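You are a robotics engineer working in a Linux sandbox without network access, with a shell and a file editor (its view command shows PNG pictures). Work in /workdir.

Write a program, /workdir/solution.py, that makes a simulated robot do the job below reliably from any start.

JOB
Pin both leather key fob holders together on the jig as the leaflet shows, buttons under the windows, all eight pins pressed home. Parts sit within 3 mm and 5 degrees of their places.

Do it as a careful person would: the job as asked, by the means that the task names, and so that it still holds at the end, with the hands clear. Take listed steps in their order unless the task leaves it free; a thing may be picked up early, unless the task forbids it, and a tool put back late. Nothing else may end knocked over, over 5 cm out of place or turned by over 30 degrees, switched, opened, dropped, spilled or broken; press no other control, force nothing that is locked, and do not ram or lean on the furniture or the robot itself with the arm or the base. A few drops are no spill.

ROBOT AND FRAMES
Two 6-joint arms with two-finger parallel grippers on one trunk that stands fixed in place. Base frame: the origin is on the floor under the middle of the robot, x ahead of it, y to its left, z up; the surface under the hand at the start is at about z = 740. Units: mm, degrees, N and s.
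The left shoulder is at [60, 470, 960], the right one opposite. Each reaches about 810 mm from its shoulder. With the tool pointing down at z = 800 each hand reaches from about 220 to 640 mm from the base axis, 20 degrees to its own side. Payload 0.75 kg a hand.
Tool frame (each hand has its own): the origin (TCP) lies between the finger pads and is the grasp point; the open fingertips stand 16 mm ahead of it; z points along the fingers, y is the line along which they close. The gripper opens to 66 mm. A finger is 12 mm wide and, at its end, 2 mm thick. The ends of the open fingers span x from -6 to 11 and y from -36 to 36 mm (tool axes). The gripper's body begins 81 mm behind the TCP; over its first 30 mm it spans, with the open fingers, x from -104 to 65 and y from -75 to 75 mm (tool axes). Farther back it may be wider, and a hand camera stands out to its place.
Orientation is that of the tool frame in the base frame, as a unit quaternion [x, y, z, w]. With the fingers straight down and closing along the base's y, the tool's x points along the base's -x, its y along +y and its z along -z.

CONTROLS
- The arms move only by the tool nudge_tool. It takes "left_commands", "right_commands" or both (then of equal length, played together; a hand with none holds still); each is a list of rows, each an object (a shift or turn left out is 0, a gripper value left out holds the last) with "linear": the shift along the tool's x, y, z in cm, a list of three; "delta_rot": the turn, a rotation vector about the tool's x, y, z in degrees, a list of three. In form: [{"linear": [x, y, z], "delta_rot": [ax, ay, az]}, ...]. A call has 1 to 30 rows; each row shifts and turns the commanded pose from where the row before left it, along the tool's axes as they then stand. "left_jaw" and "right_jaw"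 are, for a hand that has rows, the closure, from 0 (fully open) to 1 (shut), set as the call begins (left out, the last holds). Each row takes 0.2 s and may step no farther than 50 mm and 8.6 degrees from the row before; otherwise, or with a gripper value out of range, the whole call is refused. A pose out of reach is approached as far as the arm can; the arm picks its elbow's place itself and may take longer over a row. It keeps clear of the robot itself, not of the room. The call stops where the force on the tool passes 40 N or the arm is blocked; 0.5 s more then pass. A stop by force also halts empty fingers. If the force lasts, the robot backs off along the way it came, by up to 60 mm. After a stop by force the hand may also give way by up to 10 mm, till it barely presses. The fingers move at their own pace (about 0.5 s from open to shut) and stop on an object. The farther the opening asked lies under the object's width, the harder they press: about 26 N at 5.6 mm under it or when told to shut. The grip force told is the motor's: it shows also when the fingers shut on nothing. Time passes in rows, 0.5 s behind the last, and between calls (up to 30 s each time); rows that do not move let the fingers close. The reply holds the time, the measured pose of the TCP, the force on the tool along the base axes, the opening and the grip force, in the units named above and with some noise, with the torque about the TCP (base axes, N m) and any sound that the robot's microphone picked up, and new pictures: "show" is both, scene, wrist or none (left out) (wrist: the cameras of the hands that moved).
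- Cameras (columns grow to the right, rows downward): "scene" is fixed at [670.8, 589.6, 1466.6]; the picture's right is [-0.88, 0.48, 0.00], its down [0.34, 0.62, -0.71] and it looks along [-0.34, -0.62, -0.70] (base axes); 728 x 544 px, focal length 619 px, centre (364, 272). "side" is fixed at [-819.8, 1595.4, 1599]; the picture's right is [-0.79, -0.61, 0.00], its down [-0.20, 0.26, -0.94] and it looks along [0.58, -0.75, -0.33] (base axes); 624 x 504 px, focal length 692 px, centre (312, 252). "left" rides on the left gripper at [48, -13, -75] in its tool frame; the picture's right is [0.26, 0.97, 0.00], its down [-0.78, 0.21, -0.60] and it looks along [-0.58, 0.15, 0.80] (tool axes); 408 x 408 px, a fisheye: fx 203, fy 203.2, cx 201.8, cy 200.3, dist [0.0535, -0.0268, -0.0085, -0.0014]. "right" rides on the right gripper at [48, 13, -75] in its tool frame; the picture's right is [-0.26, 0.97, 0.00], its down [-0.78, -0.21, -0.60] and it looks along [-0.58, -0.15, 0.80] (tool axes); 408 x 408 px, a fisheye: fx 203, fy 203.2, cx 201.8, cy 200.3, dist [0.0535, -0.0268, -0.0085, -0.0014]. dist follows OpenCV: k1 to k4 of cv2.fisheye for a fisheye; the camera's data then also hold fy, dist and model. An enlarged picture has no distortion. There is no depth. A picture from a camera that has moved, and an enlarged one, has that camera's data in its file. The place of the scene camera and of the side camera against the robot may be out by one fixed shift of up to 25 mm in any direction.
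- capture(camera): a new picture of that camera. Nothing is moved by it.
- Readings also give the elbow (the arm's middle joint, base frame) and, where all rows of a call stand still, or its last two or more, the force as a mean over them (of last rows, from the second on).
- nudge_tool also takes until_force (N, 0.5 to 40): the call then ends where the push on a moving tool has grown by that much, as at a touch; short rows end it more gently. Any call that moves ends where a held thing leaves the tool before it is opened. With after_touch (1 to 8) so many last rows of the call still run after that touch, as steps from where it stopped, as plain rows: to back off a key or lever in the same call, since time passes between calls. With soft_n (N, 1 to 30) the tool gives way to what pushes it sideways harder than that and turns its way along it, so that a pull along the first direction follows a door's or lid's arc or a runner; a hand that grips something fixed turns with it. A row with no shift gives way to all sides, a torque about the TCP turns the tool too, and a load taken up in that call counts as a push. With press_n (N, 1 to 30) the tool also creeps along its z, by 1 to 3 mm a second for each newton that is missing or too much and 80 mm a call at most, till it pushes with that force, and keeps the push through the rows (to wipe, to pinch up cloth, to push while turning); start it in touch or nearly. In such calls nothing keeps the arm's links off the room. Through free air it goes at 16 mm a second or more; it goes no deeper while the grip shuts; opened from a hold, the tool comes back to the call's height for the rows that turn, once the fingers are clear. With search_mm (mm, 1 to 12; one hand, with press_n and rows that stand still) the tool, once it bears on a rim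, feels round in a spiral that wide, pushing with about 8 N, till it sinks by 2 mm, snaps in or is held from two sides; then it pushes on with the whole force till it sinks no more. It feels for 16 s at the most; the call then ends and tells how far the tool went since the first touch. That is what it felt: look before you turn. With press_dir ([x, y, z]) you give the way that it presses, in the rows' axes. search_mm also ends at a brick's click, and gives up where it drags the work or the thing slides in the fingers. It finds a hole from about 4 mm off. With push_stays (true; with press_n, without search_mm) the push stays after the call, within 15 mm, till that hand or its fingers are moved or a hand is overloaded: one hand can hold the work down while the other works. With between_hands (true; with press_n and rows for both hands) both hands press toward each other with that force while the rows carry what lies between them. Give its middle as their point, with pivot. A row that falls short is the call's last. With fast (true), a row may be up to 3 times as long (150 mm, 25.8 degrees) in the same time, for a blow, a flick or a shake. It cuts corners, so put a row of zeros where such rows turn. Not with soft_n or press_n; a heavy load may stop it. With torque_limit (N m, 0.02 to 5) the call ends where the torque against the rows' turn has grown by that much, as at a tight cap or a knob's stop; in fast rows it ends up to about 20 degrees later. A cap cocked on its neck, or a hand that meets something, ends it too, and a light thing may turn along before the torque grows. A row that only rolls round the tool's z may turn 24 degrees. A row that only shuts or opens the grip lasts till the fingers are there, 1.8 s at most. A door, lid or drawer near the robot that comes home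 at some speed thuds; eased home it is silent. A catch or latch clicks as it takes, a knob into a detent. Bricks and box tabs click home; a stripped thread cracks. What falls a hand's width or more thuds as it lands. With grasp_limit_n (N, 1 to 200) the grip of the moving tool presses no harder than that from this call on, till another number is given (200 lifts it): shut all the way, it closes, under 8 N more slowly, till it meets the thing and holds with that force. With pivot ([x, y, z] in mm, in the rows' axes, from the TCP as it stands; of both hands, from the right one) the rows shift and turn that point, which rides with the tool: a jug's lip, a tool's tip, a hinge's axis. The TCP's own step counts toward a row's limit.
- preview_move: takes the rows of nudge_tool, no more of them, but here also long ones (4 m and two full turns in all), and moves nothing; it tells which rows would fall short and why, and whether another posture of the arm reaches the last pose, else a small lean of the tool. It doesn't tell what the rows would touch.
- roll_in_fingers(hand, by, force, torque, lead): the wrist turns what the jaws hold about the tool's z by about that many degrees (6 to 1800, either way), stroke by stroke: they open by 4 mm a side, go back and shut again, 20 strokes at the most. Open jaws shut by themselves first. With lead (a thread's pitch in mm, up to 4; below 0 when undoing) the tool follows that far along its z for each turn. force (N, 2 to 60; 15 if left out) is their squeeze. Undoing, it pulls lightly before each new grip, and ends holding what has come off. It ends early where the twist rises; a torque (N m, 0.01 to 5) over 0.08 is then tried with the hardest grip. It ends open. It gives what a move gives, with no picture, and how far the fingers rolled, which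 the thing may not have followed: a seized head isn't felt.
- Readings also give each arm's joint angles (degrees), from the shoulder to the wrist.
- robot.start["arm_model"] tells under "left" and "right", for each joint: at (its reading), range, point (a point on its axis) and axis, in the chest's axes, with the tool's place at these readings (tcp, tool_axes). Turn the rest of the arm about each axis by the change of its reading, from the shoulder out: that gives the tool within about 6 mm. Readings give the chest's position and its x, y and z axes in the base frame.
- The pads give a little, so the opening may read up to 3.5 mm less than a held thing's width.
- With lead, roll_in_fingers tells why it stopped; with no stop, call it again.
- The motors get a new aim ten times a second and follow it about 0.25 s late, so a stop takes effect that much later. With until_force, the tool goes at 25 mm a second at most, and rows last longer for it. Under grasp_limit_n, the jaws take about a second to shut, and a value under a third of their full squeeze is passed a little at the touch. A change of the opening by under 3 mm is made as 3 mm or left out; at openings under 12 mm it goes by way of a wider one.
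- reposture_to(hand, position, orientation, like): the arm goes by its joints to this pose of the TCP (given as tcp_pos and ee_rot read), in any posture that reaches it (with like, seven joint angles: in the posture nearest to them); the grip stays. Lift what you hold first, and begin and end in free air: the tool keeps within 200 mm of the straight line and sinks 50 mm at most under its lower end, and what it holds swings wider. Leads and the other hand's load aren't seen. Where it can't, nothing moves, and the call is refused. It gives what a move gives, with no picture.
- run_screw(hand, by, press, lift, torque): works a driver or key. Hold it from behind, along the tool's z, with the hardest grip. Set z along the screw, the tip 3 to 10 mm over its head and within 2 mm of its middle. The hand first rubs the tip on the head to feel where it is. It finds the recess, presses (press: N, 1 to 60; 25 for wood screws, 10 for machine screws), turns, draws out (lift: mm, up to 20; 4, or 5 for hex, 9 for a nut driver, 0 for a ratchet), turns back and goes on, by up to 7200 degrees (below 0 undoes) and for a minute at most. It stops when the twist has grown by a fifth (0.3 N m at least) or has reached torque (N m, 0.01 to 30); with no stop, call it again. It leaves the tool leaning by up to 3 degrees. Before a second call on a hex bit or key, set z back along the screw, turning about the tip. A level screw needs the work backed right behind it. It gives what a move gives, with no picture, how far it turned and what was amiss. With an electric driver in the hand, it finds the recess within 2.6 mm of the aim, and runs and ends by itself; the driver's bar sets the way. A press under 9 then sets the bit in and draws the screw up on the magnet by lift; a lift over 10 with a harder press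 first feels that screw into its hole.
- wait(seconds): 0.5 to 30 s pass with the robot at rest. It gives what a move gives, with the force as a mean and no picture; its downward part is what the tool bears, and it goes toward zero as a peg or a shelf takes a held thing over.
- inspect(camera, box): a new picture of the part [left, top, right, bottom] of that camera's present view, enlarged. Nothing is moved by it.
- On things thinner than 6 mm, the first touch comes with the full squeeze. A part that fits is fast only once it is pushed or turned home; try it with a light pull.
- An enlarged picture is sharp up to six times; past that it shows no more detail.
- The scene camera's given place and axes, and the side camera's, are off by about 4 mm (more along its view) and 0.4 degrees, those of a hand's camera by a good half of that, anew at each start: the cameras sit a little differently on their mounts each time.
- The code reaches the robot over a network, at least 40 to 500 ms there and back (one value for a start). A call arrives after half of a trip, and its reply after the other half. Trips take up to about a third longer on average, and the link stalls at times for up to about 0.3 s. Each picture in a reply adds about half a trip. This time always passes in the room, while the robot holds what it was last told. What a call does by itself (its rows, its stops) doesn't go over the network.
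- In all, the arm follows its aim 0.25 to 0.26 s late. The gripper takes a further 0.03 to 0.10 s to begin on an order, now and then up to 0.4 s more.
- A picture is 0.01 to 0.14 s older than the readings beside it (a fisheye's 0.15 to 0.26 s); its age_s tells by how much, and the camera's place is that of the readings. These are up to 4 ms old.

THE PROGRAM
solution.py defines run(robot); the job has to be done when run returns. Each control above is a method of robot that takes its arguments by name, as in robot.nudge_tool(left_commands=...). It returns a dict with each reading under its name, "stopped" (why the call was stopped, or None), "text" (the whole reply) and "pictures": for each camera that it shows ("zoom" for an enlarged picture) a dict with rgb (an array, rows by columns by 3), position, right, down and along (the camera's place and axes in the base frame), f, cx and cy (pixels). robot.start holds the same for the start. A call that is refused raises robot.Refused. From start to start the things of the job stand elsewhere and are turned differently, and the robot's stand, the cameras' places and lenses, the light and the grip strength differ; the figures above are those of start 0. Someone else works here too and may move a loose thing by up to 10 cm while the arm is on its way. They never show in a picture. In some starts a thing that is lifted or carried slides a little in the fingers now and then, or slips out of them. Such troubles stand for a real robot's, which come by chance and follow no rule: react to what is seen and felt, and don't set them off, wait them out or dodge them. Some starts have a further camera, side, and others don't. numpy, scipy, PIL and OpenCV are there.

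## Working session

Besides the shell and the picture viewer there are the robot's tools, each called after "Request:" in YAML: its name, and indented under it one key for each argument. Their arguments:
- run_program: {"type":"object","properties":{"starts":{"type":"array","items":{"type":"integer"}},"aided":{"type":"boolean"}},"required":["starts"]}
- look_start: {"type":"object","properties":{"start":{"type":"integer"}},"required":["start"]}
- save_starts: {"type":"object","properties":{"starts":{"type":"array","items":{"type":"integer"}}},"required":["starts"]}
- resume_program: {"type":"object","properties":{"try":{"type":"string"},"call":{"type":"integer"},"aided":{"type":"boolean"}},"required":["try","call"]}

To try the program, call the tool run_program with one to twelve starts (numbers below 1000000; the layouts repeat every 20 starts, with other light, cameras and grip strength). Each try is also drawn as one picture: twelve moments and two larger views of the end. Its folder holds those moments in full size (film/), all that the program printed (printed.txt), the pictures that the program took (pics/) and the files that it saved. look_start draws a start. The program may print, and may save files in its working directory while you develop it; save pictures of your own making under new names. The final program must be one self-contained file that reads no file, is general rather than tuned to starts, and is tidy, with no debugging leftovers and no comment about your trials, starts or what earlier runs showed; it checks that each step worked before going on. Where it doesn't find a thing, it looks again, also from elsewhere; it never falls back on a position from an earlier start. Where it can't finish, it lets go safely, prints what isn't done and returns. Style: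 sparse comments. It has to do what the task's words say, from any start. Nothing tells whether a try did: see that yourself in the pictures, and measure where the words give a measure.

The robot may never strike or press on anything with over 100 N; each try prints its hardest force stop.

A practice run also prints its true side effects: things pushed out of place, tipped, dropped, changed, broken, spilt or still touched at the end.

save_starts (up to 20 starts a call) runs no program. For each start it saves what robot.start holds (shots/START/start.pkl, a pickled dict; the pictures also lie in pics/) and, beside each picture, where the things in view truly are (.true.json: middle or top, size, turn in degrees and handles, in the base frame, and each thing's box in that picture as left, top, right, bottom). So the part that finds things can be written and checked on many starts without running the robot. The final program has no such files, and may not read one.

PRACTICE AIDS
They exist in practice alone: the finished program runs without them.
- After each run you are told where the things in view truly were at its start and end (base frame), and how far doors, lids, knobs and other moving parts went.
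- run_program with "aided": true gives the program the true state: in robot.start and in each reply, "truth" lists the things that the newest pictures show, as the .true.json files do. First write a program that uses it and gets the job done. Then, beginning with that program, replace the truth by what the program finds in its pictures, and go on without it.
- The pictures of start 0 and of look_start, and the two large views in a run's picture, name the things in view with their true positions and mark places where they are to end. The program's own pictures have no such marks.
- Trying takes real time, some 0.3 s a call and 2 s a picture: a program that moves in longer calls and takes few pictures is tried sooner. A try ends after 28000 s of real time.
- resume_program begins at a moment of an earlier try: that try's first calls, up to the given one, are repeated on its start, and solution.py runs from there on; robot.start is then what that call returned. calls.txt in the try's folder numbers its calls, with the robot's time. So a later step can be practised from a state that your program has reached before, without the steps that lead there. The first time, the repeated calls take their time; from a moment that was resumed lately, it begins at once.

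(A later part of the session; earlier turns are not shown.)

```bash
cd /workdir; sed -n 150,260p runs/053_start81/calls.txt | tr '\n' ';'; echo; ls runs/053_start81/pics/*.png | sed 's/.*\///' | sort -n | awk -F_ '$1>=170 && $1<=340' | tr '\n' ' '; cat dev/mont.py
```

```text
150 222.2 s wait;151 222.3 s capture;152 222.6 s inspect;153 224.2 s nudge_tool;154 225.2 s nudge_tool;155 226.3 s nudge_tool;156 227.3 s wait;157 227.4 s capture;158 227.7 s inspect;159 229.3 s nudge_tool;160 230.7 s nudge_tool;161 232.1 s nudge_tool;162 233.7 s nudge_tool;163 235.2 s nudge_tool;164 237.6 s nudge_tool;165 238.7 s wait;166 240.1 s nudge_tool;167 243.6 s nudge_tool;168 244.7 s wait;169 244.8 s capture;170 245.6 s inspect;171 246.8 s inspect;172 250.3 s nudge_tool;173 251.3 s wait;174 251.4 s capture;175 254.8 s nudge_tool;176 255.9 s wait;177 256.0 s capture;178 256.7 s inspect;179 257.9 s inspect;180 261.4 s nudge_tool;181 262.5 s wait;182 262.6 s capture;183 263.3 s inspect;184 264.4 s inspect;185 268.4 s nudge_tool;186 269.5 s wait;187 269.6 s capture;188 270.4 s inspect;189 271.6 s inspect;190 275.5 s nudge_tool;191 276.6 s wait;192 276.7 s capture;193 280.2 s nudge_tool;194 281.3 s wait;195 281.4 s capture;196 282.1 s inspect;197 283.6 s inspect;198 287.3 s nudge_tool;199 288.4 s wait;200 288.5 s capture;201 289.3 s inspect;202 290.4 s inspect;203 293.9 s nudge_tool;204 295.0 s wait;205 295.1 s capture;206 295.9 s inspect;207 296.6 s inspect;208 299.8 s nudge_tool;209 300.9 s wait;210 301.0 s capture;211 301.9 s inspect;212 307.1 s nudge_tool;213 308.2 s wait;214 308.3 s capture;215 309.1 s inspect;216 310.3 s inspect;217 315.7 s nudge_tool;218 316.8 s wait;219 316.9 s capture;220 317.7 s inspect;221 318.6 s inspect;222 322.9 s nudge_tool;223 323.9 s wait;224 324.0 s capture;225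 331.6 s nudge_tool;226 333.0 s nudge_tool;227 339.7 s nudge_tool;228 341.7 s nudge_tool;229 342.8 s wait;230 342.9 s capture;231 343.5 s inspect;232 344.1 s inspect;233 347.4 s nudge_tool;234 348.5 s wait;235 348.6 s capture;236 349.1 s inspect;237 349.8 s inspect;238 353.0 s nudge_tool;239 354.1 s wait;240 354.1 s capture;241 354.7 s inspect;242 355.0 s inspect;243 358.4 s nudge_tool;244 359.5 s wait;245 359.6 s capture;246 360.2 s inspect;247 360.7 s inspect;248 363.6 s nudge_tool;249 364.7 s wait;250 364.8 s capture;251 365.4 s inspect;252 365.9 s inspect;253 369.6 s nudge_tool;254 370.6 s wait;255 370.7 s capture;256 375.8 s nudge_tool;257 376.9 s wait;258 377.0 s capture;259 381.8 s nudge_tool;260 382.9 s wait;
170_right.png 171_zoom.png 177_left.png 178_zoom.png 184_left.png 185_zoom.png 197_left.png 198_zoom.png 199_zoom.png 203_left.png 206_left.png 207_zoom.png 208_zoom.png 211_left.png 212_zoom.png 213_zoom.png 217_left.png 218_zoom.png 219_zoom.png 222_left.png 226_left.png 227_zoom.png 228_zoom.png 231_left.png 232_zoom.png 233_zoom.png 237_left.png 238_zoom.png 239_zoom.png 242_left.png 243_zoom.png 246_left.png 247_zoom.png 248_zoom.png 252_left.png 253_zoom.png 254_zoom.png 257_left.png 264_right.png 265_zoom.png 266_zoom.png 269_right.png 270_zoom.png 271_zoom.png 275_right.png 276_zoom.png 277_zoom.png 280_right.png 281_zoom.png 282_zoom.png 285_right.png 286_zoom.png 287_zoom.png 290_right.png 294_right.png 297_right.png 298_zoom.png 299_zoom.png 302_right.png 303_zoom.png 304_zoom.png 308_right.png 309_zoom.png 310_zoom.png 313_right.png 314_zoom.png 315_zoom.png 318_right.png 319_zoom.png 320_zoom.png 323_right.png 324_zoom.png 326_zoom.png 329_right.png 330_zoom.png 331_zoom.png 334_right.png 337_right.png import sys
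from PIL import Image
def mont(files,out,cols=3,size=None):
    ims=[Image.open(f).convert('RGB') if isinstance(f,str) else Image.fromarray(f) for f in files]
    if size: ims=[i.resize((int(i.width*size/max(i.size)),int(i.height*size/max(i.size))),Image.LANCZOS) for i in ims]
    w=max(i.width for i in ims);h=max(i.height for i in ims)
    M=Image.new('RGB',(w*min(cols,len(ims)),h*((len(ims)+cols-1)//cols)))
    for j,i in enumerate(ims): M.paste(i,((j%cols)*w,(j//cols)*h))
    M.save(out)
if __name__=='__main__':
    mont(sys.argv[3:],'/tmp/a.png',int(sys.argv[1]),int(sys.argv[2]) or None)
```

```bash
cd /workdir; wc -l src/*; cat src/e_bench.py
```

```text
   111 src/a_geom.py
   310 src/b_model.py
   276 src/c_vision.py
   355 src/d_arm.py
   306 src/e_bench.py
   299 src/f_plan.py
   500 src/g_job.py
  2157 total


# ---------------------------------------------------------------- what is where

LYING = rot_y(90)


def sure(result, share=0.5, count=30):
    return result.share >= share and result.count >= count


def alike(body, place, other):
    """Of the poses in which a thing looks as it does at place, the one nearest to another."""
    x = place[:3, :3].T @ other[:3, 0]
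    angle = math.degrees(math.atan2(x[1], x[0]))
    return place @ pose(R=rot_z({"pin": angle, "plain shell": 180 * round(angle / 180)}.get(body.kind, 0)))


def flat_turn(body, place):
    """How a thing in this pose would be turned if it lay flat."""
    return rot_z(yaw_of(place[:, 2:])) @ LYING if body.kind == "pin" else rot_z(yaw_of(place))


def best_of(tries):
    return max(tries, key=lambda t: t[0].count * t[0].share)


class Bench:
    """The model of the bench, kept in step with what the cameras see."""

    def __init__(self, robot):
        self.robot = robot
        self.arms = [Arm(robot, "left"), Arm(robot, "right")]
        self.board = Body("board", board_shape(), pose())
        self.jig = Body("jig", jig_shape(), pose([-9, 0, NEST_Z]))
        racks = [Body("rack", rack_shape(), pose([-120, 279 * k, BOARD_Z])) for k in (1, -1)]
        self.fixed = [self.board, self.jig, *racks, Body("rests", rests_shape(), pose())]
        self.leaflet = Body("leaflet", leaflet_shape(), pose([190, -70, TABLE_Z + 2]))
        self.platform = Body("platform", platform_shape(), pose())
        self.parts = {}
        for k, colour in LEATHER.items():
            for kind, shape, y, z in (("plain shell", plain_shape(colour), 155, 765), ("welt", welt_shape(), 243, 759),
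                                      ("window shell", window_shape(colour), 331, 759)):
                self.parts[kind, k] = Body(kind, shape, pose([35, k * y, z]), k)
        self.loose = list(self.parts.values())
        self.rests = {body: body.pose for body in self.loose}
        for k, colour in REMOTE.items():
            self.parts["remote", k] = Body("remote", remote_shape(colour), pose([0, 0, BOARD_Z + 8.9]), k)
        self.pin_shape = pin_shape()

    @property
    def pins(self):
        return [body for body in self.loose if body.kind == "pin"]

    def bodies(self, arm=None):
        resting = [b for b in self.loose if all(b is not a.held for a in self.arms)]
        return self.fixed + [self.leaflet, self.platform] + resting + (arm.riders() if arm else [])

    def place_of(self, kind, side):
        return self.jig.pose @ pose([0, side * NEST_Y, LAYERS[kind]])

    def terrain(self, without=None, ghosts=()):
        return Terrain([b for b in self.bodies() if b is not without] + list(ghosts))

    def stacks(self):
        """The parts as they will lie on the jig."""
        return [Body(b.kind, b.shape, self.place_of(b.kind, b.side)) for b in self.parts.values()]

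    def settle(self, body):
        """Lays a thing that was let go flat on what is under it."""
        R, rind = flat_turn(body, body.pose), rind_of(body.shape)
        base = np.array([-PIN_RADIUS * UP]) if body.kind == "pin" else rind @ R.T
        z = (self.terrain(body).under(base + body.at) - base[:, 2]).max()
        body.pose = alike(body, pose([*body.at[:2], z], R), body.pose)

    # ---- pictures

    def picture(self, arm, around=None):
        """A new picture from the hand: the whole of it, or enlarged around some points."""
        if around is None:
            view = View(self.robot.capture(camera=arm.side)["pictures"][arm.side])
        else:
            arm.lens.pose = arm.pose @ arm.camera
            uv = arm.lens.project(around)[0]
            half = np.clip(np.ptp(uv, axis=0).max() / 2, 34, 150)
            middle = np.clip((uv.min(0) + uv.max(0)) / 2, half, arm.lens.size - half)
            box = [int(v) for v in (*(middle - half), *(middle + half))]
            view = View(self.robot.inspect(camera=arm.side, box=box)["pictures"]["zoom"])
        view.pose = arm.pose @ arm.camera
        return view

    def look(self, arm, around=None, skip=None, insist=True):
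        """Takes a wide picture, and a close one if asked, and learns from them where the hand is."""
        marks = [b for b in self.bodies() if b in self.fixed or (b.kind in LAYERS and b is not skip)]
        arm.note(self.robot.wait(seconds=0.5))
        arm.calibration.age(arm.q)
        views = [self.picture(arm)]
        if not self.register(arm, views, marks, (0.7, 4, 10) if insist else (0.7, 2)) and insist:
            raise Trouble(f"the {arm.side} camera can't make out the bench")
        if around is not None:
            views.append(self.picture(arm, around() if callable(around) else around))
        return views

    def sharpen(self, arm, views, marks):
        """Learns from a close picture just where the hand is against these marks."""
        calibration, scene, T = arm.calibration, self.bodies(arm), arm.pose
        calibration.doubt(0.3)
        result = fit_camera(views[1:], marks, scene, T[:3, 3], calibration.spread(arm.q), 3, arm.riders())
        if sure(result, 0.45, 30):
            calibration.learn(arm.q, views[1].pose @ inv(arm.camera), result.information)
        for view in views:
            view.pose = arm.pose @ arm.camera

    def register(self, arm, views, marks, doubts):
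        calibration = arm.calibration
        for doubt in doubts:
            calibration.doubt(doubt)
            scene, T = self.bodies(arm), arm.pose
            result = fit_camera(views, marks, scene, T[:3, 3], calibration.spread(arm.q), 4, arm.riders())
            if sure(result, 0.45, 60) or sure(result, 0.8, 30):
                calibration.learn(arm.q, views[0].pose @ inv(arm.camera), result.information)
                return True
            for view in views:
                view.pose = T @ arm.camera
        return False

    def measure_fingers(self, arm):
        """Finds how the camera sits against the fingertips."""
        tips = apply(arm.pose, box((-8, 14), (-40, 40), (2, 18)))
        view = self.picture(arm, tips)
        scene, T = self.bodies(arm), arm.pose
        result = fit_camera([view], arm.fingers, scene, view.pose[:3, 3].copy(), spread_of(2.5, 0.25), 4)
        if not sure(result, 0.5, 80):
            raise Trouble(f"the {arm.side} camera can't make out its fingers")
        arm.camera = inv(T) @ view.pose

    def measure_hold(self, arm, views):
        """Finds how the held thing sits in the fingers. Returns whether it could."""
        body, T, tries = arm.held, arm.pose, []
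        for shift, angle in ((1.5, 3), (3, 7), (5, 14)):
            spread = np.kron(np.eye(2), T[:3, :3]) @ spread_of([shift, 0.5, shift], [0.5 * angle, angle, 0.5 * angle])
            tries.append((fit_body(views, body, self.bodies(arm), spread, 4, apply(T, PAD)), body.pose))
            if sure(tries[-1][0], 0.65, 25):
                break
        result, place = best_of(tries)
        if sure(result, 0.45, 25):
            arm.hold = inv(T) @ place
        return sure(result, 0.45, 25)

    # ---- finding things

    def find_kit(self, views):
        """Finds the board with its kit, wherever it lies in front of the robot; the fixed cameras are trusted most."""
        kit, found, likely = self.fixed + self.loose, [], (500, -40, 0)
        starts = [np.array([x, y, 0]) for x in range(380, 661, 40) for y in range(-160, 161, 40)]
        for view in views:
            tilt, tries = 0.5 if view.dist is None else 3, []
            for start in sorted(starts, key=lambda p: math.dist(p, likely)):
                view.pose = shifted(view.read, -start)
                result = fit_camera([view], kit, kit, self.jig.at, spread_of([20, 20, 12], [tilt, tilt, 3]), 4)
                tries.append((result, view.pose))
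                if sure(result, 0.6, 200):
                    break
            result, view.pose = best_of(tries)
            if sure(result, 0.4, 150):
                found.append((result.share - tilt / 10, view))
                likely = (view.read @ inv(view.pose))[:3, 3] * [1, 1, 0]
        if not found:
            raise Trouble("the kit was not found")
        best = max(found, key=lambda f: f[0])[1]
        M = best.read @ inv(best.pose)
        M = pose([*apply(M, BOARD_Z * UP)[:2], 0], rot_z(yaw_of(M)))
        for thing in kit + views:
            thing.pose = M @ thing.pose
        self.find_leaflet([view for _, view in found])

    def find_leaflet(self, views):
        tries = []
        for x in (160, 195, 230):
            for y in range(-200, 121, 64):
                self.leaflet.pose = self.board.pose @ pose([x, y, TABLE_Z + 2])
                spread = spread_of([18, 30, 0.1], [0.01, 0.01, 5])
                tries.append((fit_body(views, self.leaflet, self.bodies(), spread), self.leaflet.pose))
        self.leaflet.pose = max(tries, key=lambda t: t[0].count)[1]

    def refit(self, arm, views, body, start, shift, angle):
        """Fits a thing that lies about, within the freedom that its lying leaves it. Returns the fit and the pose."""
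        body.pose = start
        level = abs(lean_of(body.pose) - 90 * (body.kind == "pin")) < 2
        tilt = (1 if body.kind == "pin" else 0.3 + 0.1 * angle) if level else 0.7 * angle
        spread = spread_of([shift, shift, 0.3 + (0.05 if level else 0.4) * shift], [tilt, tilt, angle])
        return fit_body(views, body, self.bodies(arm), spread, 4), body.pose

    def guesses(self, body, place, view):
        """The ways in which a thing spotted at this place may be lying."""
        terrain, eye, rind = self.terrain(body), view.pose[:3, 3], rind_of(body.shape)
        ray, turns = unit(place[:3, 3] - eye), [place[:3, :3], rot_z(180) @ place[:3, :3]]
        near = apply(place, np.vstack([rind, rind * [-1, -1, -1]]) * 1.2)
        floor = terrain.under(near)
        if np.ptp(floor) > 3:
            uphill = np.r_[(floor - floor.mean()) @ near[:, :2], 0]
            for R, angle in [(R, angle) for R in turns for angle in (14, 30, 48)]:
                turns.append(turn(angle * unit(np.cross(-R[:, 2] if body.kind == "pin" else uphill, UP))) @ R)
        poses = []
        for R in turns + [rot_y(180)] * (body.kind == "pin"):
            base = np.array([-PIN_RADIUS * UP]) if body.kind == "pin" and abs(R[2, 2]) < 0.1 else rind @ R.T
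            for dx, dy in ((0, 0), (-6, -6), (-6, 6), (6, -6), (6, 6)):
                at = place[:3, 3]
                for _ in range(2):
                    z = (terrain.under(base + at + [dx, dy, 0]) - base[:, 2]).max()
                    at = eye + ray * (z - eye[2]) / ray[2]
                if all(M[1] is not R or abs(M[0][2] - z) > 4 for M in poses):
                    poses.append((at, R))
        return [pose(at, R) for at, R in poses]

    def ground(self, arm, views, pin):
        """A pin's distance is hard to see: its head is put on the floor, its needle no higher than need be."""
        seen, eye = pin.pose, views[-1].pose[:3, 3]
        pitch = lean_of(seen) - 90
        if pin.kind != "pin" or not -6 < pitch < 65:
            return
        terrain, rind, ray = self.terrain(pin), rind_of(pin.shape), unit(pin.at - eye)
        floor = terrain.under(pin.at, 1)
        for angle in range(max(round(pitch), 0) + 1):
            R = flat_turn(pin, seen) @ rot_y(angle)
            pin.pose = pose(eye + ray * (floor - (rind @ R[2]).min() - eye[2]) / ray[2], R)
            needle = apply(pin.pose, rind[rind[:, 2] < -8])
            if (terrain.under(needle) < needle[:, 2] + 0.3).all():
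                break
        result = fit_body(views, pin, self.bodies(arm), spread_of([1.5, 1.5, 0.2], [1, 1, 4]), 4)
        pin.pose = alike(pin, pin.pose, seen) if sure(result, 0.5, 25) else seen

    def confirm(self, arm, body, place, wide):
        """Looks closely at a place where a thing was spotted, and puts it in the model if it is there."""
        before, body.pose = body.pose, place
        radius = np.linalg.norm(corners_of(body) - body.at, axis=1).max()
        view = self.picture(arm, body.at + radius * np.vstack([np.eye(3), -np.eye(3)]))
        result, body.pose = best_of([self.refit(arm, [view], body, M, 3, 9) for M in self.guesses(body, place, wide)])
        twin = any(b is not body and b.kind == body.kind and math.dist(b.at, body.at) < 9 for b in self.loose)
        if twin or not sure(result, 0.5, 25):
            body.pose = before
            return False
        body.pose = alike(body, body.pose, before)
        if body not in self.loose:
            self.loose.append(body)
        self.ground(arm, [view], body)
        return True

    def spy(self, arm, body, shift=np.zeros(3)):
        """Updates the pose of a thing under the hand, which may have gone by up to shift. Returns whether it could."""
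        before = body.pose
        views = self.look(arm, lambda: np.vstack([corners_of(body, 4) + k * shift for k in (0, 1)]), body, False)
        tries = [self.refit(arm, views, body, shifted(before, k * shift), 3, 4)
                 for k in np.linspace(0, 1, 1 + int(np.linalg.norm(shift) / 3.5))]
        if not sure(best_of(tries)[0], 0.65):
            tries.append(self.refit(arm, views, body, before, 7, 12))
        if not sure(best_of(tries)[0], 0.55):
            flat = pose(before[:3, 3], flat_turn(body, before))
            tries += [self.refit(arm, views, body, M, 3, 9) for M in self.guesses(body, flat, views[0])]
        result, place = best_of(tries)
        found = sure(result, 0.48)
        body.pose = alike(body, place, before) if found else before
        if found:
            self.ground(arm, views, body)
        return found

    def track(self, arm, views, body):
        """Follows a part that may have slid on its stack. Returns whether it is still to be seen."""
        before, tries = body.pose, []
        for shift in (1, 3):
            body.pose = before
            spread = spread_of([shift, shift, 0.01], [0.01, 0.01, shift])
            tries.append((fit_body(views, body, self.bodies(arm), spread, 4), body.pose))
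        result, place = best_of(tries)
        body.pose = place if sure(result, 0.45) else before
        return sure(result, 0.45)

    def seek(self, arm, view, body, most=1):
        """Looks in a wide picture for a thing that is not in the model, or for more pins."""
        rest = {"pin": 752, "remote": BOARD_Z + 8.9, "plain shell": 760}.get(body.kind, 755)
        probe = Body(body.kind, body.shape, pose([0, 0, rest], LYING if body.kind == "pin" else np.eye(3)))
        scene, eye, misses = self.bodies(arm), view.pose[:3, 3], 0
        for place in spot(view, probe, scene, *(self.board.at[:2] + [[-260, -520], [260, 520]])):
            ray = unit(place[:3, 3] - eye)
            first = scene[cast(scene, eye, ray[None])[1][0]]
            if first.kind in ("finger", "palm", "platform", "leaflet") or ray[2] > -0.55:
                continue
            if any(np.linalg.norm(np.cross(b.at - eye, ray)) < (8 if b in scene else 18)
                   for b in self.loose if b.kind == body.kind):
                continue
            if self.confirm(arm, body, place, view):
                body, most = Body("pin", self.pin_shape, pose()), most - 1
            else:
                misses += 1
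            if most == 0 or misses == (5 if probe.kind == "pin" else 2):
                return

    @property
    def missing(self):
        return [body for body in self.parts.values() if body not in self.loose]

    def seek_missing(self, arm, view):
        for body in self.missing:
            self.seek(arm, view, body)
        if len(self.pins) < 8:
            self.seek(arm, view, Body("pin", self.pin_shape, pose()), 8 - len(self.pins))
```

```bash
cd /workdir; P=runs/053_start81/pics; python dev/mont.py 4 400 $P/177_left.png $P/178_zoom.png $P/184_left.png $P/185_zoom.png $P/197_left.png $P/198_zoom.png $P/199_zoom.png $P/203_left.png $P/206_left.png $P/207_zoom.png $P/1017_left.png $P/1018_zoom.png
```

```text
(no output)
```

View /tmp/a.png

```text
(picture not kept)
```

```bash
cd /workdir; cat src/g_job.py
```

```text
# ---------------------------------------------------------------- the job

# For each part: how high over its place it is lined up, and how far aside it may be let go and may lie.
FITS = {"plain shell": (7, 1.4, 1.6), "remote": (8, 1.1, 3.5), "welt": (11, 0.8, 1.3), "window shell": (9, 1.1, 2.0)}
HOVER = 14
TIP = np.array([0, 0, PIN_TIP])
CORNERS = [(x, y, 0) for x, y in HOLES]
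SNAP = 4.5  # the last of a pin's way, which takes a firm push
FEED = PIN_COLLAR - PIN_TIP - SNAP
LOOKOUTS = [(-100, 190), (-100, 0), (110, 0), (110, 190), (110, 360), (-100, 380), (0, 100), (-190, 300), (0, 480)]


def feeding_force(left):
    """How hard a pin may be pushed with so many mm of its way through the leather left."""
    return 5.5 if left > 10.5 else 10.5 if left > 4.5 else 7.5


class Job:
    def __init__(self, robot):
        self.robot, self.bench = robot, Bench(robot)
        self.active, self.leg, self.setbacks = None, None, 0
        self.laid, self.pinned, self.pressed = set(), {}, set()
        self.tries = {(side, x, y): 0 for x, y in HOLES for side in (1, -1)}
        self.lost_at, self.doubted, self.drags = None, None, []

    # ---- looking about

    def park(self, arm):
        travel(self.bench, arm, arm.waiting_posture(1010))

    def use(self, arm):
        """One arm works at a time; the other waits at its side."""
        if self.active not in (None, arm):
            self.park(self.active)
        self.active = arm

    def hover(self, arm, x, y, height=1000):
        """Puts the camera over a place on the board, looking down, as nearly as the arm reaches."""
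        self.use(arm)
        eye = apply(self.bench.board.pose, [x, y, height])
        out = eye[:2] - arm.chain.shoulder[:2]
        for short in range(0, 400, 20):
            R = tool_axes(math.degrees(math.atan2(out[1], out[0])) + 35 * arm.sign, 35, 180)
            q = arm.calibration.joints_for(pose(eye - np.r_[short * unit(out), 0] - R @ arm.camera[:3, 3], R))
            if arm.chain.room(q) > 8:
                break
        travel(self.bench, arm, q, opening=66)

    def survey(self):
        bench = self.bench
        for arm in bench.arms:
            arm.follow([arm.waiting_posture(1040)], opening=66)
        pictures = [self.robot.start["pictures"][camera] for camera in ("scene", "left", "right")]
        bench.find_kit([View(p) for p in pictures + [self.robot.capture(camera="scene")["pictures"]["scene"]]])
        for arm in bench.arms:
            self.get_bearings(arm)
            for x, y in ((0, 290), (0, 80), (-170, 80), (-170, 290)):
                self.hover(arm, x, arm.sign * y)
                bench.seek_missing(arm, bench.look(arm, insist=False)[0])
        bench.platform.pose = pose(np.mean([arm.calibration.x[18:21] for arm in bench.arms], axis=0))
        self.search()

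    def get_bearings(self, arm):
        """Learns where the hand truly is, and how its camera sits."""
        for x, y in ((0, 290), (-40, 200), (20, 120)):
            try:
                self.hover(arm, x, arm.sign * y)
                self.bench.look(arm)
                return self.bench.measure_fingers(arm)
            except Trouble as trouble:
                print(f"Trying again: {trouble}.")
        raise Trouble(f"the {arm.side} hand can't get its bearings")

    def search(self):
        """Looks for what is missing, round where it was last seen and then all over the bench."""
        bench = self.bench
        places = [(x, k * y, k) for k in (self.active.sign, -self.active.sign) for x, y in LOOKOUTS]
        if self.lost_at is not None:
            x, y, _ = apply(inv(bench.board.pose), self.lost_at)
            around = ((-20, 0), (-70, -70), (-70, 70), (60, 0))
            places = [(x + dx, y + dy, self.active.sign) for dx, dy in around] + places
        for x, y, sign in places:
            if not bench.missing and len(bench.pins) == 8:
                break
            arm = bench.arms[sign < 0]
            self.hover(arm, x, y, 960)
            bench.seek_missing(arm, bench.look(arm, insist=False)[0])
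        self.lost_at = None

    def forget(self, body):
        self.bench.loose.remove(body)
        self.laid.discard(body)
        self.lost_at = body.at

    def note_slip(self, arm):
        """What has slipped out of the hand is looked for, and a stack that it may have hit is checked."""
        self.forget(arm.riders()[-1])
        arm.held = None
        for part in self.laid:
            if math.dist(part.at[:2], self.lost_at[:2]) < 70 and not self.is_pinned(part.side):
                self.doubted = part.side

    def lose(self, body, why):
        self.forget(body)
        raise Trouble(f"the {body} {why}")

    # ---- steering

    def approach(self, arm, T, height, **options):
        arm.aim = T
        travel(self.bench, arm, arm.calibration.joints_for(shifted(T, height * UP)), **options)

    def line_up(self, arm, T, points, gate, tolerance):
        """Brings points of the tool to gate mm over their places at T, always coming from above."""
        centre = np.mean(points, axis=0)
        for n in range(4):
            aside, above = arm.miss(T, points)
            if aside < tolerance + 0.12 * n and abs(above - gate) < 1.6:
                return
            turned = np.linalg.norm(gap_between(arm.pose, T)[3:] * [0.4, 0.4, 1])
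            if above < gate + 1 + aside or turned > tolerance + 0.4:
                way = [shifted(arm.pose, 6 * UP)] if above < gate + 2 else []
                way += [shifted(T, (gate + height) * UP) for height in (21, 12)]
                if arm.follow([arm.calibration.joints_for(M) for M in way]):
                    raise Trouble(f"the {arm.side} hand met something")
            arm.sink(centre, apply(T, centre) + gate * UP)

    def steer(self, arm, see, gate, tolerance):
        """Lines the hand up till new pictures agree. see() gives its goal, and the points of it that matter."""
        for n in range(5):
            T, points = see()
            aside, above = arm.miss(T, points)
            if aside < tolerance + 0.3 + 0.15 * n and abs(above - gate) < 2.5:
                return T, points
            self.line_up(arm, T, points, gate, tolerance)
        raise Trouble(f"the {arm.side} hand could not be lined up")

    def rise(self, arm, height=25, aside=np.zeros(3)):
        start = arm.pose
        way = [4 * UP, 4 * UP + aside] if aside.any() else []
        way += [aside + h * UP for h in np.linspace(0, height, 4)[1:]]
        arm.follow([arm.calibration.joints_for(shifted(start, shift)) for shift in way])

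    def push(self, arm, point, goal, limit):
        """Pushes the point down to goal. Returns how high over it the point got.

        While it is held up, it leans toward the goal and pushes harder, to the force that limit(height) allows.
        """
        force, lean, above = 0.0, np.zeros(3), (apply(arm.pose, point) - goal)[2]
        for _ in range(30):
            if above < 0.6 or force > limit(above):
                break
            arm.trim(point, goal + lean + max(above - 2.5, -0.8) * UP, 0.9, 0.7, force)
            miss = apply(arm.pose, point) - goal
            before, above = above, miss[2]
            if before - above < 0.9 and above >= 0.6:
                force += max(limit(above) / 6.5, 0.9)
                lean = np.clip(lean - miss * [0.7, 0.7, 0], -3, 3)
            else:
                lean *= 0.3
        for force in np.arange(force - 14, 2, -14).tolist() + [0] * (force > 2):
            arm.trim(point, goal + above * UP, 0.9, 0, force)
        return above

    # ---- picking up and putting down

    def pick(self, leg):
        bench, arm, body, tool, opening = self.bench, leg.arm, leg.body, leg.grasp.tools, leg.grasp.opening
        self.use(arm)
        if body.kind in ("plain shell", "welt") and body.at[2] > NEST_Z:
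            tool = shifted(tool, 1.1 * UP)  # what it lies on is as wide
        body.pose, terrain = leg.source, bench.terrain(body)
        gate = np.clip(1 - bench.terrain().clearance(arm, (body.pose @ tool)[None], opening, 4)[0], 5, 22)
        self.approach(arm, body.pose @ tool, gate + HOVER, opening=opening)

        def see():
            if not bench.spy(arm, body):
                self.lose(body, "is no longer where it was")
            if np.isinf(cheapest(arm, terrain, (body.pose @ tool)[None, None], opening, slack=3)[0][0]):
                arm.aim = None
                raise Trouble(f"the {body} needs another grasp")
            return body.pose @ tool, [PAD + [0, k * opening / 3, 0] for k in (1, -1)]

        tolerance = min(0.25 * (opening - leg.grasp.width), 1.5)
        T, _ = self.steer(arm, see, gate, tolerance)
        arm.sink(PAD, apply(T, PAD) + 0.3 * UP, 0)
        if arm.miss(T, [PAD])[1] > 6:
            raise Trouble(f"the fingers were held up over the {body}")
        arm.home_in(PAD, apply(T, PAD), min(tolerance, 1.2), 0.7, 0)
        arm.set_jaws(0)
        if not leg.grasp.width - 4.5 < arm.gap < max(leg.grasp.width + 1.5, opening - 9):
            arm.set_jaws(opening)
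            raise Trouble(f"the fingers missed the {body}")
        arm.held, arm.hold, self.leg, self.setbacks = body, inv(arm.pose) @ body.pose, leg, 0
        arm.hold[1, 3] = inv(tool)[1, 3]
        if body.kind == "pin" and arm.gap < leg.grasp.width:  # it has turned square to the jaws
            axis = arm.hold[:3, 2]
            arm.hold[:3, :3] = turn(np.degrees(np.cross(axis, unit(axis * [1, 0, 1])))) @ arm.hold[:3, :3]
        self.rise(arm, aside=way_out(bench, arm))

    def watch(self, leg, height, points, marks, aim=None):
        """Carries the held thing to a height over its place; returns a function that sees where the hand must go."""
        bench, arm, body = self.bench, leg.arm, leg.body
        self.approach(arm, leg.place @ inv(arm.hold), height + HOVER)
        terrain, sightings = bench.terrain(), []

        def see():
            views = bench.look(arm, lambda: np.vstack([corners_of(arm.riders()[-1], 4), marks]), insist=leg.last)
            sightings.append(bench.measure_hold(arm, views))
            if arm.gap < 3:
                raise Trouble(f"the {body} has slipped out of the fingers")
            if leg.last and not any(sightings[-2:]):
                raise Trouble(f"the {body} can't be made out in the fingers")
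            if aim:
                aim(views)
            elif leg.last:
                bench.sharpen(arm, views, [b for b in bench.bodies() if b.kind != "pin"])
            T = leg.place @ inv(arm.hold)
            if np.isinf(cheapest(arm, terrain, T[None, None], self.leg.grasp.opening, slack=12 - 9 * leg.last)[0][0]):
                raise Trouble(f"the {body} has slid in the fingers")
            return T, apply(arm.hold, points)
        return see

    def release(self, arm):
        arm.riders()
        arm.set_jaws(self.leg.grasp.opening)
        arm.held = None
        self.rise(arm)

    def set_down(self, leg):
        """Puts the held thing on a free place."""
        arm, body = leg.arm, leg.body
        T, (centre,) = self.watch(leg, 0, [(0, 0, 0)], corners_of(Body(body.kind, body.shape, leg.place), 4))()
        self.line_up(arm, T, [centre], 5, 3)
        arm.sink(centre, apply(T, centre) + 0.6 * UP, 0)
        self.release(arm)
        self.bench.settle(body)

    def drag(self, body, cost, arm, tool, top, shift):
        """Rolls or draws a thing into the open with the shut fingertips on its top."""
        bench = self.bench
        if np.isinf(cost):
            self.lose(body, "is out of reach")
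        self.use(arm)
        self.approach(arm, shifted(tool, top), 20, opening=40)
        start = body.at
        if not bench.spy(arm, body):
            self.lose(body, "is no longer where it was")
        top, start, point = top + body.at - start, body.at, inv(tool)[:3, 3]
        outward = unit((top - arm.chain.shoulder) * [1, 1, 0])
        self.drags.append((start, shift))
        arm.set_jaws(0)
        self.line_up(arm, shifted(tool, top), [point], 3, 1.2)
        for goal in [top, *np.linspace(top, top + shift, 2 + int(np.linalg.norm(shift) / 4))]:
            arm.trim(point, goal, 1, 0, 2.5)
            if abs((goal - apply(arm.pose, point)) @ outward) > 4.5:
                break  # the arm is stiff this way, and would press hard
        self.rise(arm)
        arm.set_jaws(40)
        if not bench.spy(arm, body, shift):
            self.lose(body, "has got away")
        if math.dist(body.at, start) < 2:
            raise Trouble(f"the {body} did not budge")
        if body.kind == "pin" and abs(body.pose[2, 2]) < 0.04:
            bench.settle(body)

    def bring(self, bodies, may_finish=True):
        """Takes one of these like things a step toward its goal; what is already in hand comes first."""
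        bench, arm = self.bench, self.active
        if arm.held:
            may_finish = may_finish and arm.held in bodies and self.leg.last and self.setbacks < 5
            leg = Planner(bench, [arm.held], self.goal_of(arm.held)).go_on(arm, self.leg.grasp.opening, may_finish)
            if leg is None:
                raise Trouble(f"there is no place for the {arm.held}")
        else:
            leg = Planner(bench, bodies, self.goal_of(bodies[0])).fetch(may_finish)
            if leg is None or (leg.body.kind == "pin" and leg.cost > AWKWARD_COST):
                body, *plan = min(((body, *plan_drag(bench, body, self.drags)) for body in bodies), key=lambda p: p[1])
                if leg is None or plan[0] < 20:
                    return self.drag(body, *plan)
            self.pick(leg)
            if np.linalg.norm(turn_of((leg.arm.hold @ leg.grasp.tools)[:3, :3])) > 15:
                return self.bring(bodies, may_finish)
        if not leg.last:
            self.set_down(leg)
        elif leg.body.kind == "pin":
            self.insert(leg, self.next_hole())
        else:
            self.lay(leg)

    # ---- stacking the parts

    def goal_of(self, body):
        if body.kind == "pin":
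            return shifted(self.home_of(self.next_hole()), SNAP * UP)
        return self.bench.place_of(body.kind, body.side)

    def lay(self, leg):
        arm, body = leg.arm, leg.body
        gate, tolerance, _ = FITS[body.kind]
        see = self.watch(leg, gate, CORNERS, corners_of(Body(body.kind, body.shape, leg.place), 4))
        T, points = self.steer(arm, see, gate, 1.0)
        centre = np.mean(points, axis=0)
        for n in range(4):
            self.push(arm, centre, apply(T, centre) + 0.7 * UP, lambda left: 2)
            aside, above = arm.miss(T, points)
            if n == 3 or (aside < tolerance + 0.15 * n and above < 2.2):
                break
            self.line_up(arm, T, points, gate, 1.0)
            if above >= 2.2:
                T, points = self.steer(arm, see, gate, 0.8)
                centre = np.mean(points, axis=0)
        self.release(arm)
        body.pose = shifted(body.pose, (leg.place[2, 3] - body.at[2]) * UP)
        if not self.seated(arm, body):
            raise Trouble(f"the {body} does not sit right")
        self.laid.add(body)

    def seated(self, arm, body):
        """Measures whether a part sits on the jig as it should."""
        bench, before = self.bench, body.pose
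        views = bench.look(arm, corners_of(body, 6), body)
        bench.sharpen(arm, views, bench.fixed)
        for shift, angle in ((1.5, 2), (5, 8)):
            if sure(fit_body(views, body, bench.bodies(arm), spread_of(shift, angle), 4), 0.6, 100):
                break
            body.pose = before
        else:
            self.lose(body, "is not where it was put")
        off = apply(body.pose, CORNERS) - apply(self.goal_of(body), CORNERS)
        level = off[:, 2].mean() < 1.2 and lean_of(body.pose) < 3.5 if body.kind == "remote" else off[:, 2].max() < 2
        return level and np.hypot(off[:, 0], off[:, 1]).max() < FITS[body.kind][2]

    def check_stack(self, side):
        """Clears a nest of stray parts, and takes parts off its stack till the top one sits right."""
        bench, arm = self.bench, self.bench.arms[side < 0]
        if bench.missing and not self.active.held:
            return self.search()
        nest = bench.place_of("plain shell", side)[:3, 3]
        stack = [body for body in bench.parts.values() if math.dist(body.at, nest) < 55]
        for body in sorted(stack, key=lambda b: (b in self.laid, -LAYERS[b.kind]))[:1]:
            if body not in self.laid or self.active.held:
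                return self.bring([body], False)
            self.hover(arm, -40, side * NEST_Y, 930)
            if not self.seated(arm, body):
                return self.laid.remove(body)
        self.doubted = None

    # ---- pinning

    def is_pinned(self, side):
        return any(hole[0] == side for hole in self.pinned)

    def next_hole(self):
        return min(self.tries, key=lambda hole: (hole in self.pinned, self.tries[hole] // 6))

    def home_of(self, hole):
        side, x, y = hole
        return self.bench.place_of("window shell", side) @ pose([x, y, FLANGE - PIN_COLLAR])

    def insert(self, leg, hole):
        """Feeds the held pin into its hole with a light push, and lets go once it is through the leather."""
        bench, arm, pin, home, side = self.bench, leg.arm, leg.body, self.home_of(hole), hole[0]
        shell, n = bench.parts["window shell", side], self.tries[hole]
        unpinned = not self.is_pinned(side)
        self.tries[hole] += 1

        def mouth_of(kind):
            return np.r_[apply(bench.parts[kind, side].pose, [*hole[1:], 0])[:2], home[2, 3] + PIN_COLLAR]

        def aim(views):
            bench.sharpen(arm, views, bench.fixed)
            seen = bench.track(arm, views, shell)
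            if unpinned and (not seen or math.dist(mouth_of("window shell")[:2], home[:2, 3]) > 5):
                self.doubted = side if self.setbacks else None
                raise Trouble(f"the {shell} is not where it was laid")
            leg.place = pose([*mouth_of("window shell")[:2], leg.place[2, 3]], leg.place[:3, :3])

        see = self.watch(leg, FEED + 3.5, [TIP], mouth_of("window shell") + box((-16, 16), (-16, 16), [0]), aim)
        _, (tip,) = self.steer(arm, see, FEED + 3.5, 0.7)
        plain, welt, window = map(mouth_of, ("plain shell", "welt", "window shell"))
        if self.push(arm, tip, window - 1.6 * UP, lambda left: 2) > 1.2:
            raise Trouble("the pin missed its hole")
        middle = 0.3 * plain + 0.7 * welt + np.clip(0.4 * (window - welt), -0.4, 0.4)
        middle += 0.7 * (n > 1) * rot_z(137 * n)[:, 0]
        if math.dist(middle, window) > 1:
            arm.trim(tip, middle - 1.8 * UP, 0.9, 0.7, 0)
        above = self.push(arm, tip, middle - FEED * UP, feeding_force)
        if above > 4.5:
            self.doubted = side if unpinned and n % 4 == 3 else None
            raise Trouble(f"the pin was held up {FEED - above:.0f} mm into its hole")
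        self.release(arm)
        pin.pose = alike(pin, shifted(home, (SNAP + max(above, 0)) * UP), pin.pose)
        views = bench.look(arm, corners_of(pin, 10), pin)
        result = fit_body(views, pin, bench.bodies(arm), spread_of([0.5, 0.5, 3], [2, 2, 0.01]), 4, middle)
        if not sure(result, 0.42, 25) or math.dist(apply(pin.pose, TIP)[:2], home[:2, 3]) > 2.8:
            self.lose(pin, "does not stand in its hole")
        self.pinned[hole] = pin

    def press(self, hole):
        """Presses a pin home with the shut fingertips."""
        bench, pin, home = self.bench, self.pinned[hole], self.home_of(hole)
        end = apply(home, PIN_TOP * UP)
        top = end + (pin.at - home[:3, 3])[2] * UP
        _, arm, tool = best_touch(bench, bench.terrain(pin), [end], [180])
        self.use(arm)
        point = inv(tool)[:3, 3]
        self.approach(arm, shifted(tool, top), HOVER, opening=0)
        bench.look(arm)
        self.line_up(arm, shifted(tool, top), [point], 2, 1.1)
        arm.sounds.clear()
        above = self.push(arm, point, end - 3 * UP, lambda left: 17 if "snap" in arm.sounds and left < 5 else 36) - 3
        self.rise(arm)
        if above > 1.8:
            pin.pose = shifted(home, above * UP)
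            raise Trouble(f"a pin stands {above:.0f} mm proud")
        pin.pose = home
        if above < -2.2 and "snap" not in arm.sounds:
            self.lose(self.pinned.pop(hole), "is not in its hole")
        self.pressed.add(hole)

    # ---- the leaflet's steps

    def attempt(self, step, *what):
        """Takes a step; after one that went wrong, gets clear and notes whether the hand has lost its load."""
        try:
            if self.lost_at is not None and not self.active.held:
                return self.search()
            step(*what)
        except (Trouble, ValueError, self.robot.Refused) as trouble:
            print(f"Trying again: {trouble}.")
            arm, self.setbacks = self.active, self.setbacks + 1
            arm.snags += [] if arm.aim is None else [arm.aim]
            arm.note(self.robot.wait(seconds=0.5))
            if arm.held and arm.gap < 3:
                self.note_slip(arm)
            self.rise(arm, 20)
        self.active.aim = None

    def advance(self):
        bench = self.bench
        parts = [bench.parts[kind, side] for kind in LAYERS for side in (1, -1)]
        due = [body for body in parts if body not in self.laid]
        if self.doubted:
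            return self.check_stack(self.doubted)
        if not due and len(self.pinned) == 8:
            return self.press(min(self.pinned.keys() - self.pressed))
        at_hand = [body for body in due[:1] or bench.pins if body in bench.loose and body not in self.pinned.values()]
        if at_hand or self.active.held:
            self.bring(at_hand)
        else:
            self.search()

    @property
    def progress(self):
        return len(self.laid) + len(self.pinned) + len(self.pressed)

    def work(self):
        self.survey()
        for _ in range(8):
            pins = [pin for pin in self.bench.pins if boxed_in(self.bench, pin)]
            if not pins and self.lost_at is None:
                break
            self.attempt(self.bring, pins, False)
        best = idle = 0
        while len(self.pressed) < 8 and idle < 30:
            self.attempt(self.advance)
            best, idle = max(best, self.progress), 0 if self.progress > best else idle + 1

    def finish(self):
        """Puts down whatever is still held, presses the pins that stand, and takes the hands away."""
        arm = self.active
        if arm is None:
            return
        for _ in range(3):
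            if arm.held:
                self.attempt(self.bring, [], False)
        if arm.held:
            self.release(arm)
        self.lost_at = None
        for hole in sorted(self.pinned.keys() - self.pressed):
            self.attempt(self.press, hole)
        self.park(self.active)

    def report(self):
        undone = [f"the {body} is not on the jig" for body in self.bench.parts.values() if body not in self.laid]
        undone += [f"{8 - len(self.pressed)} of the eight pins are not pressed home"] * (len(self.pressed) < 8)
        print("Not done: " + "; ".join(undone) + "." if undone else "Both holders are pinned, all eight pins home.")


def run(robot):
    job = Job(robot)
    for stage in (job.work, job.finish):
        try:
            stage()
        except (Trouble, ValueError, robot.Refused) as trouble:
            print(f"Giving up: {trouble}.")
    job.report()
```

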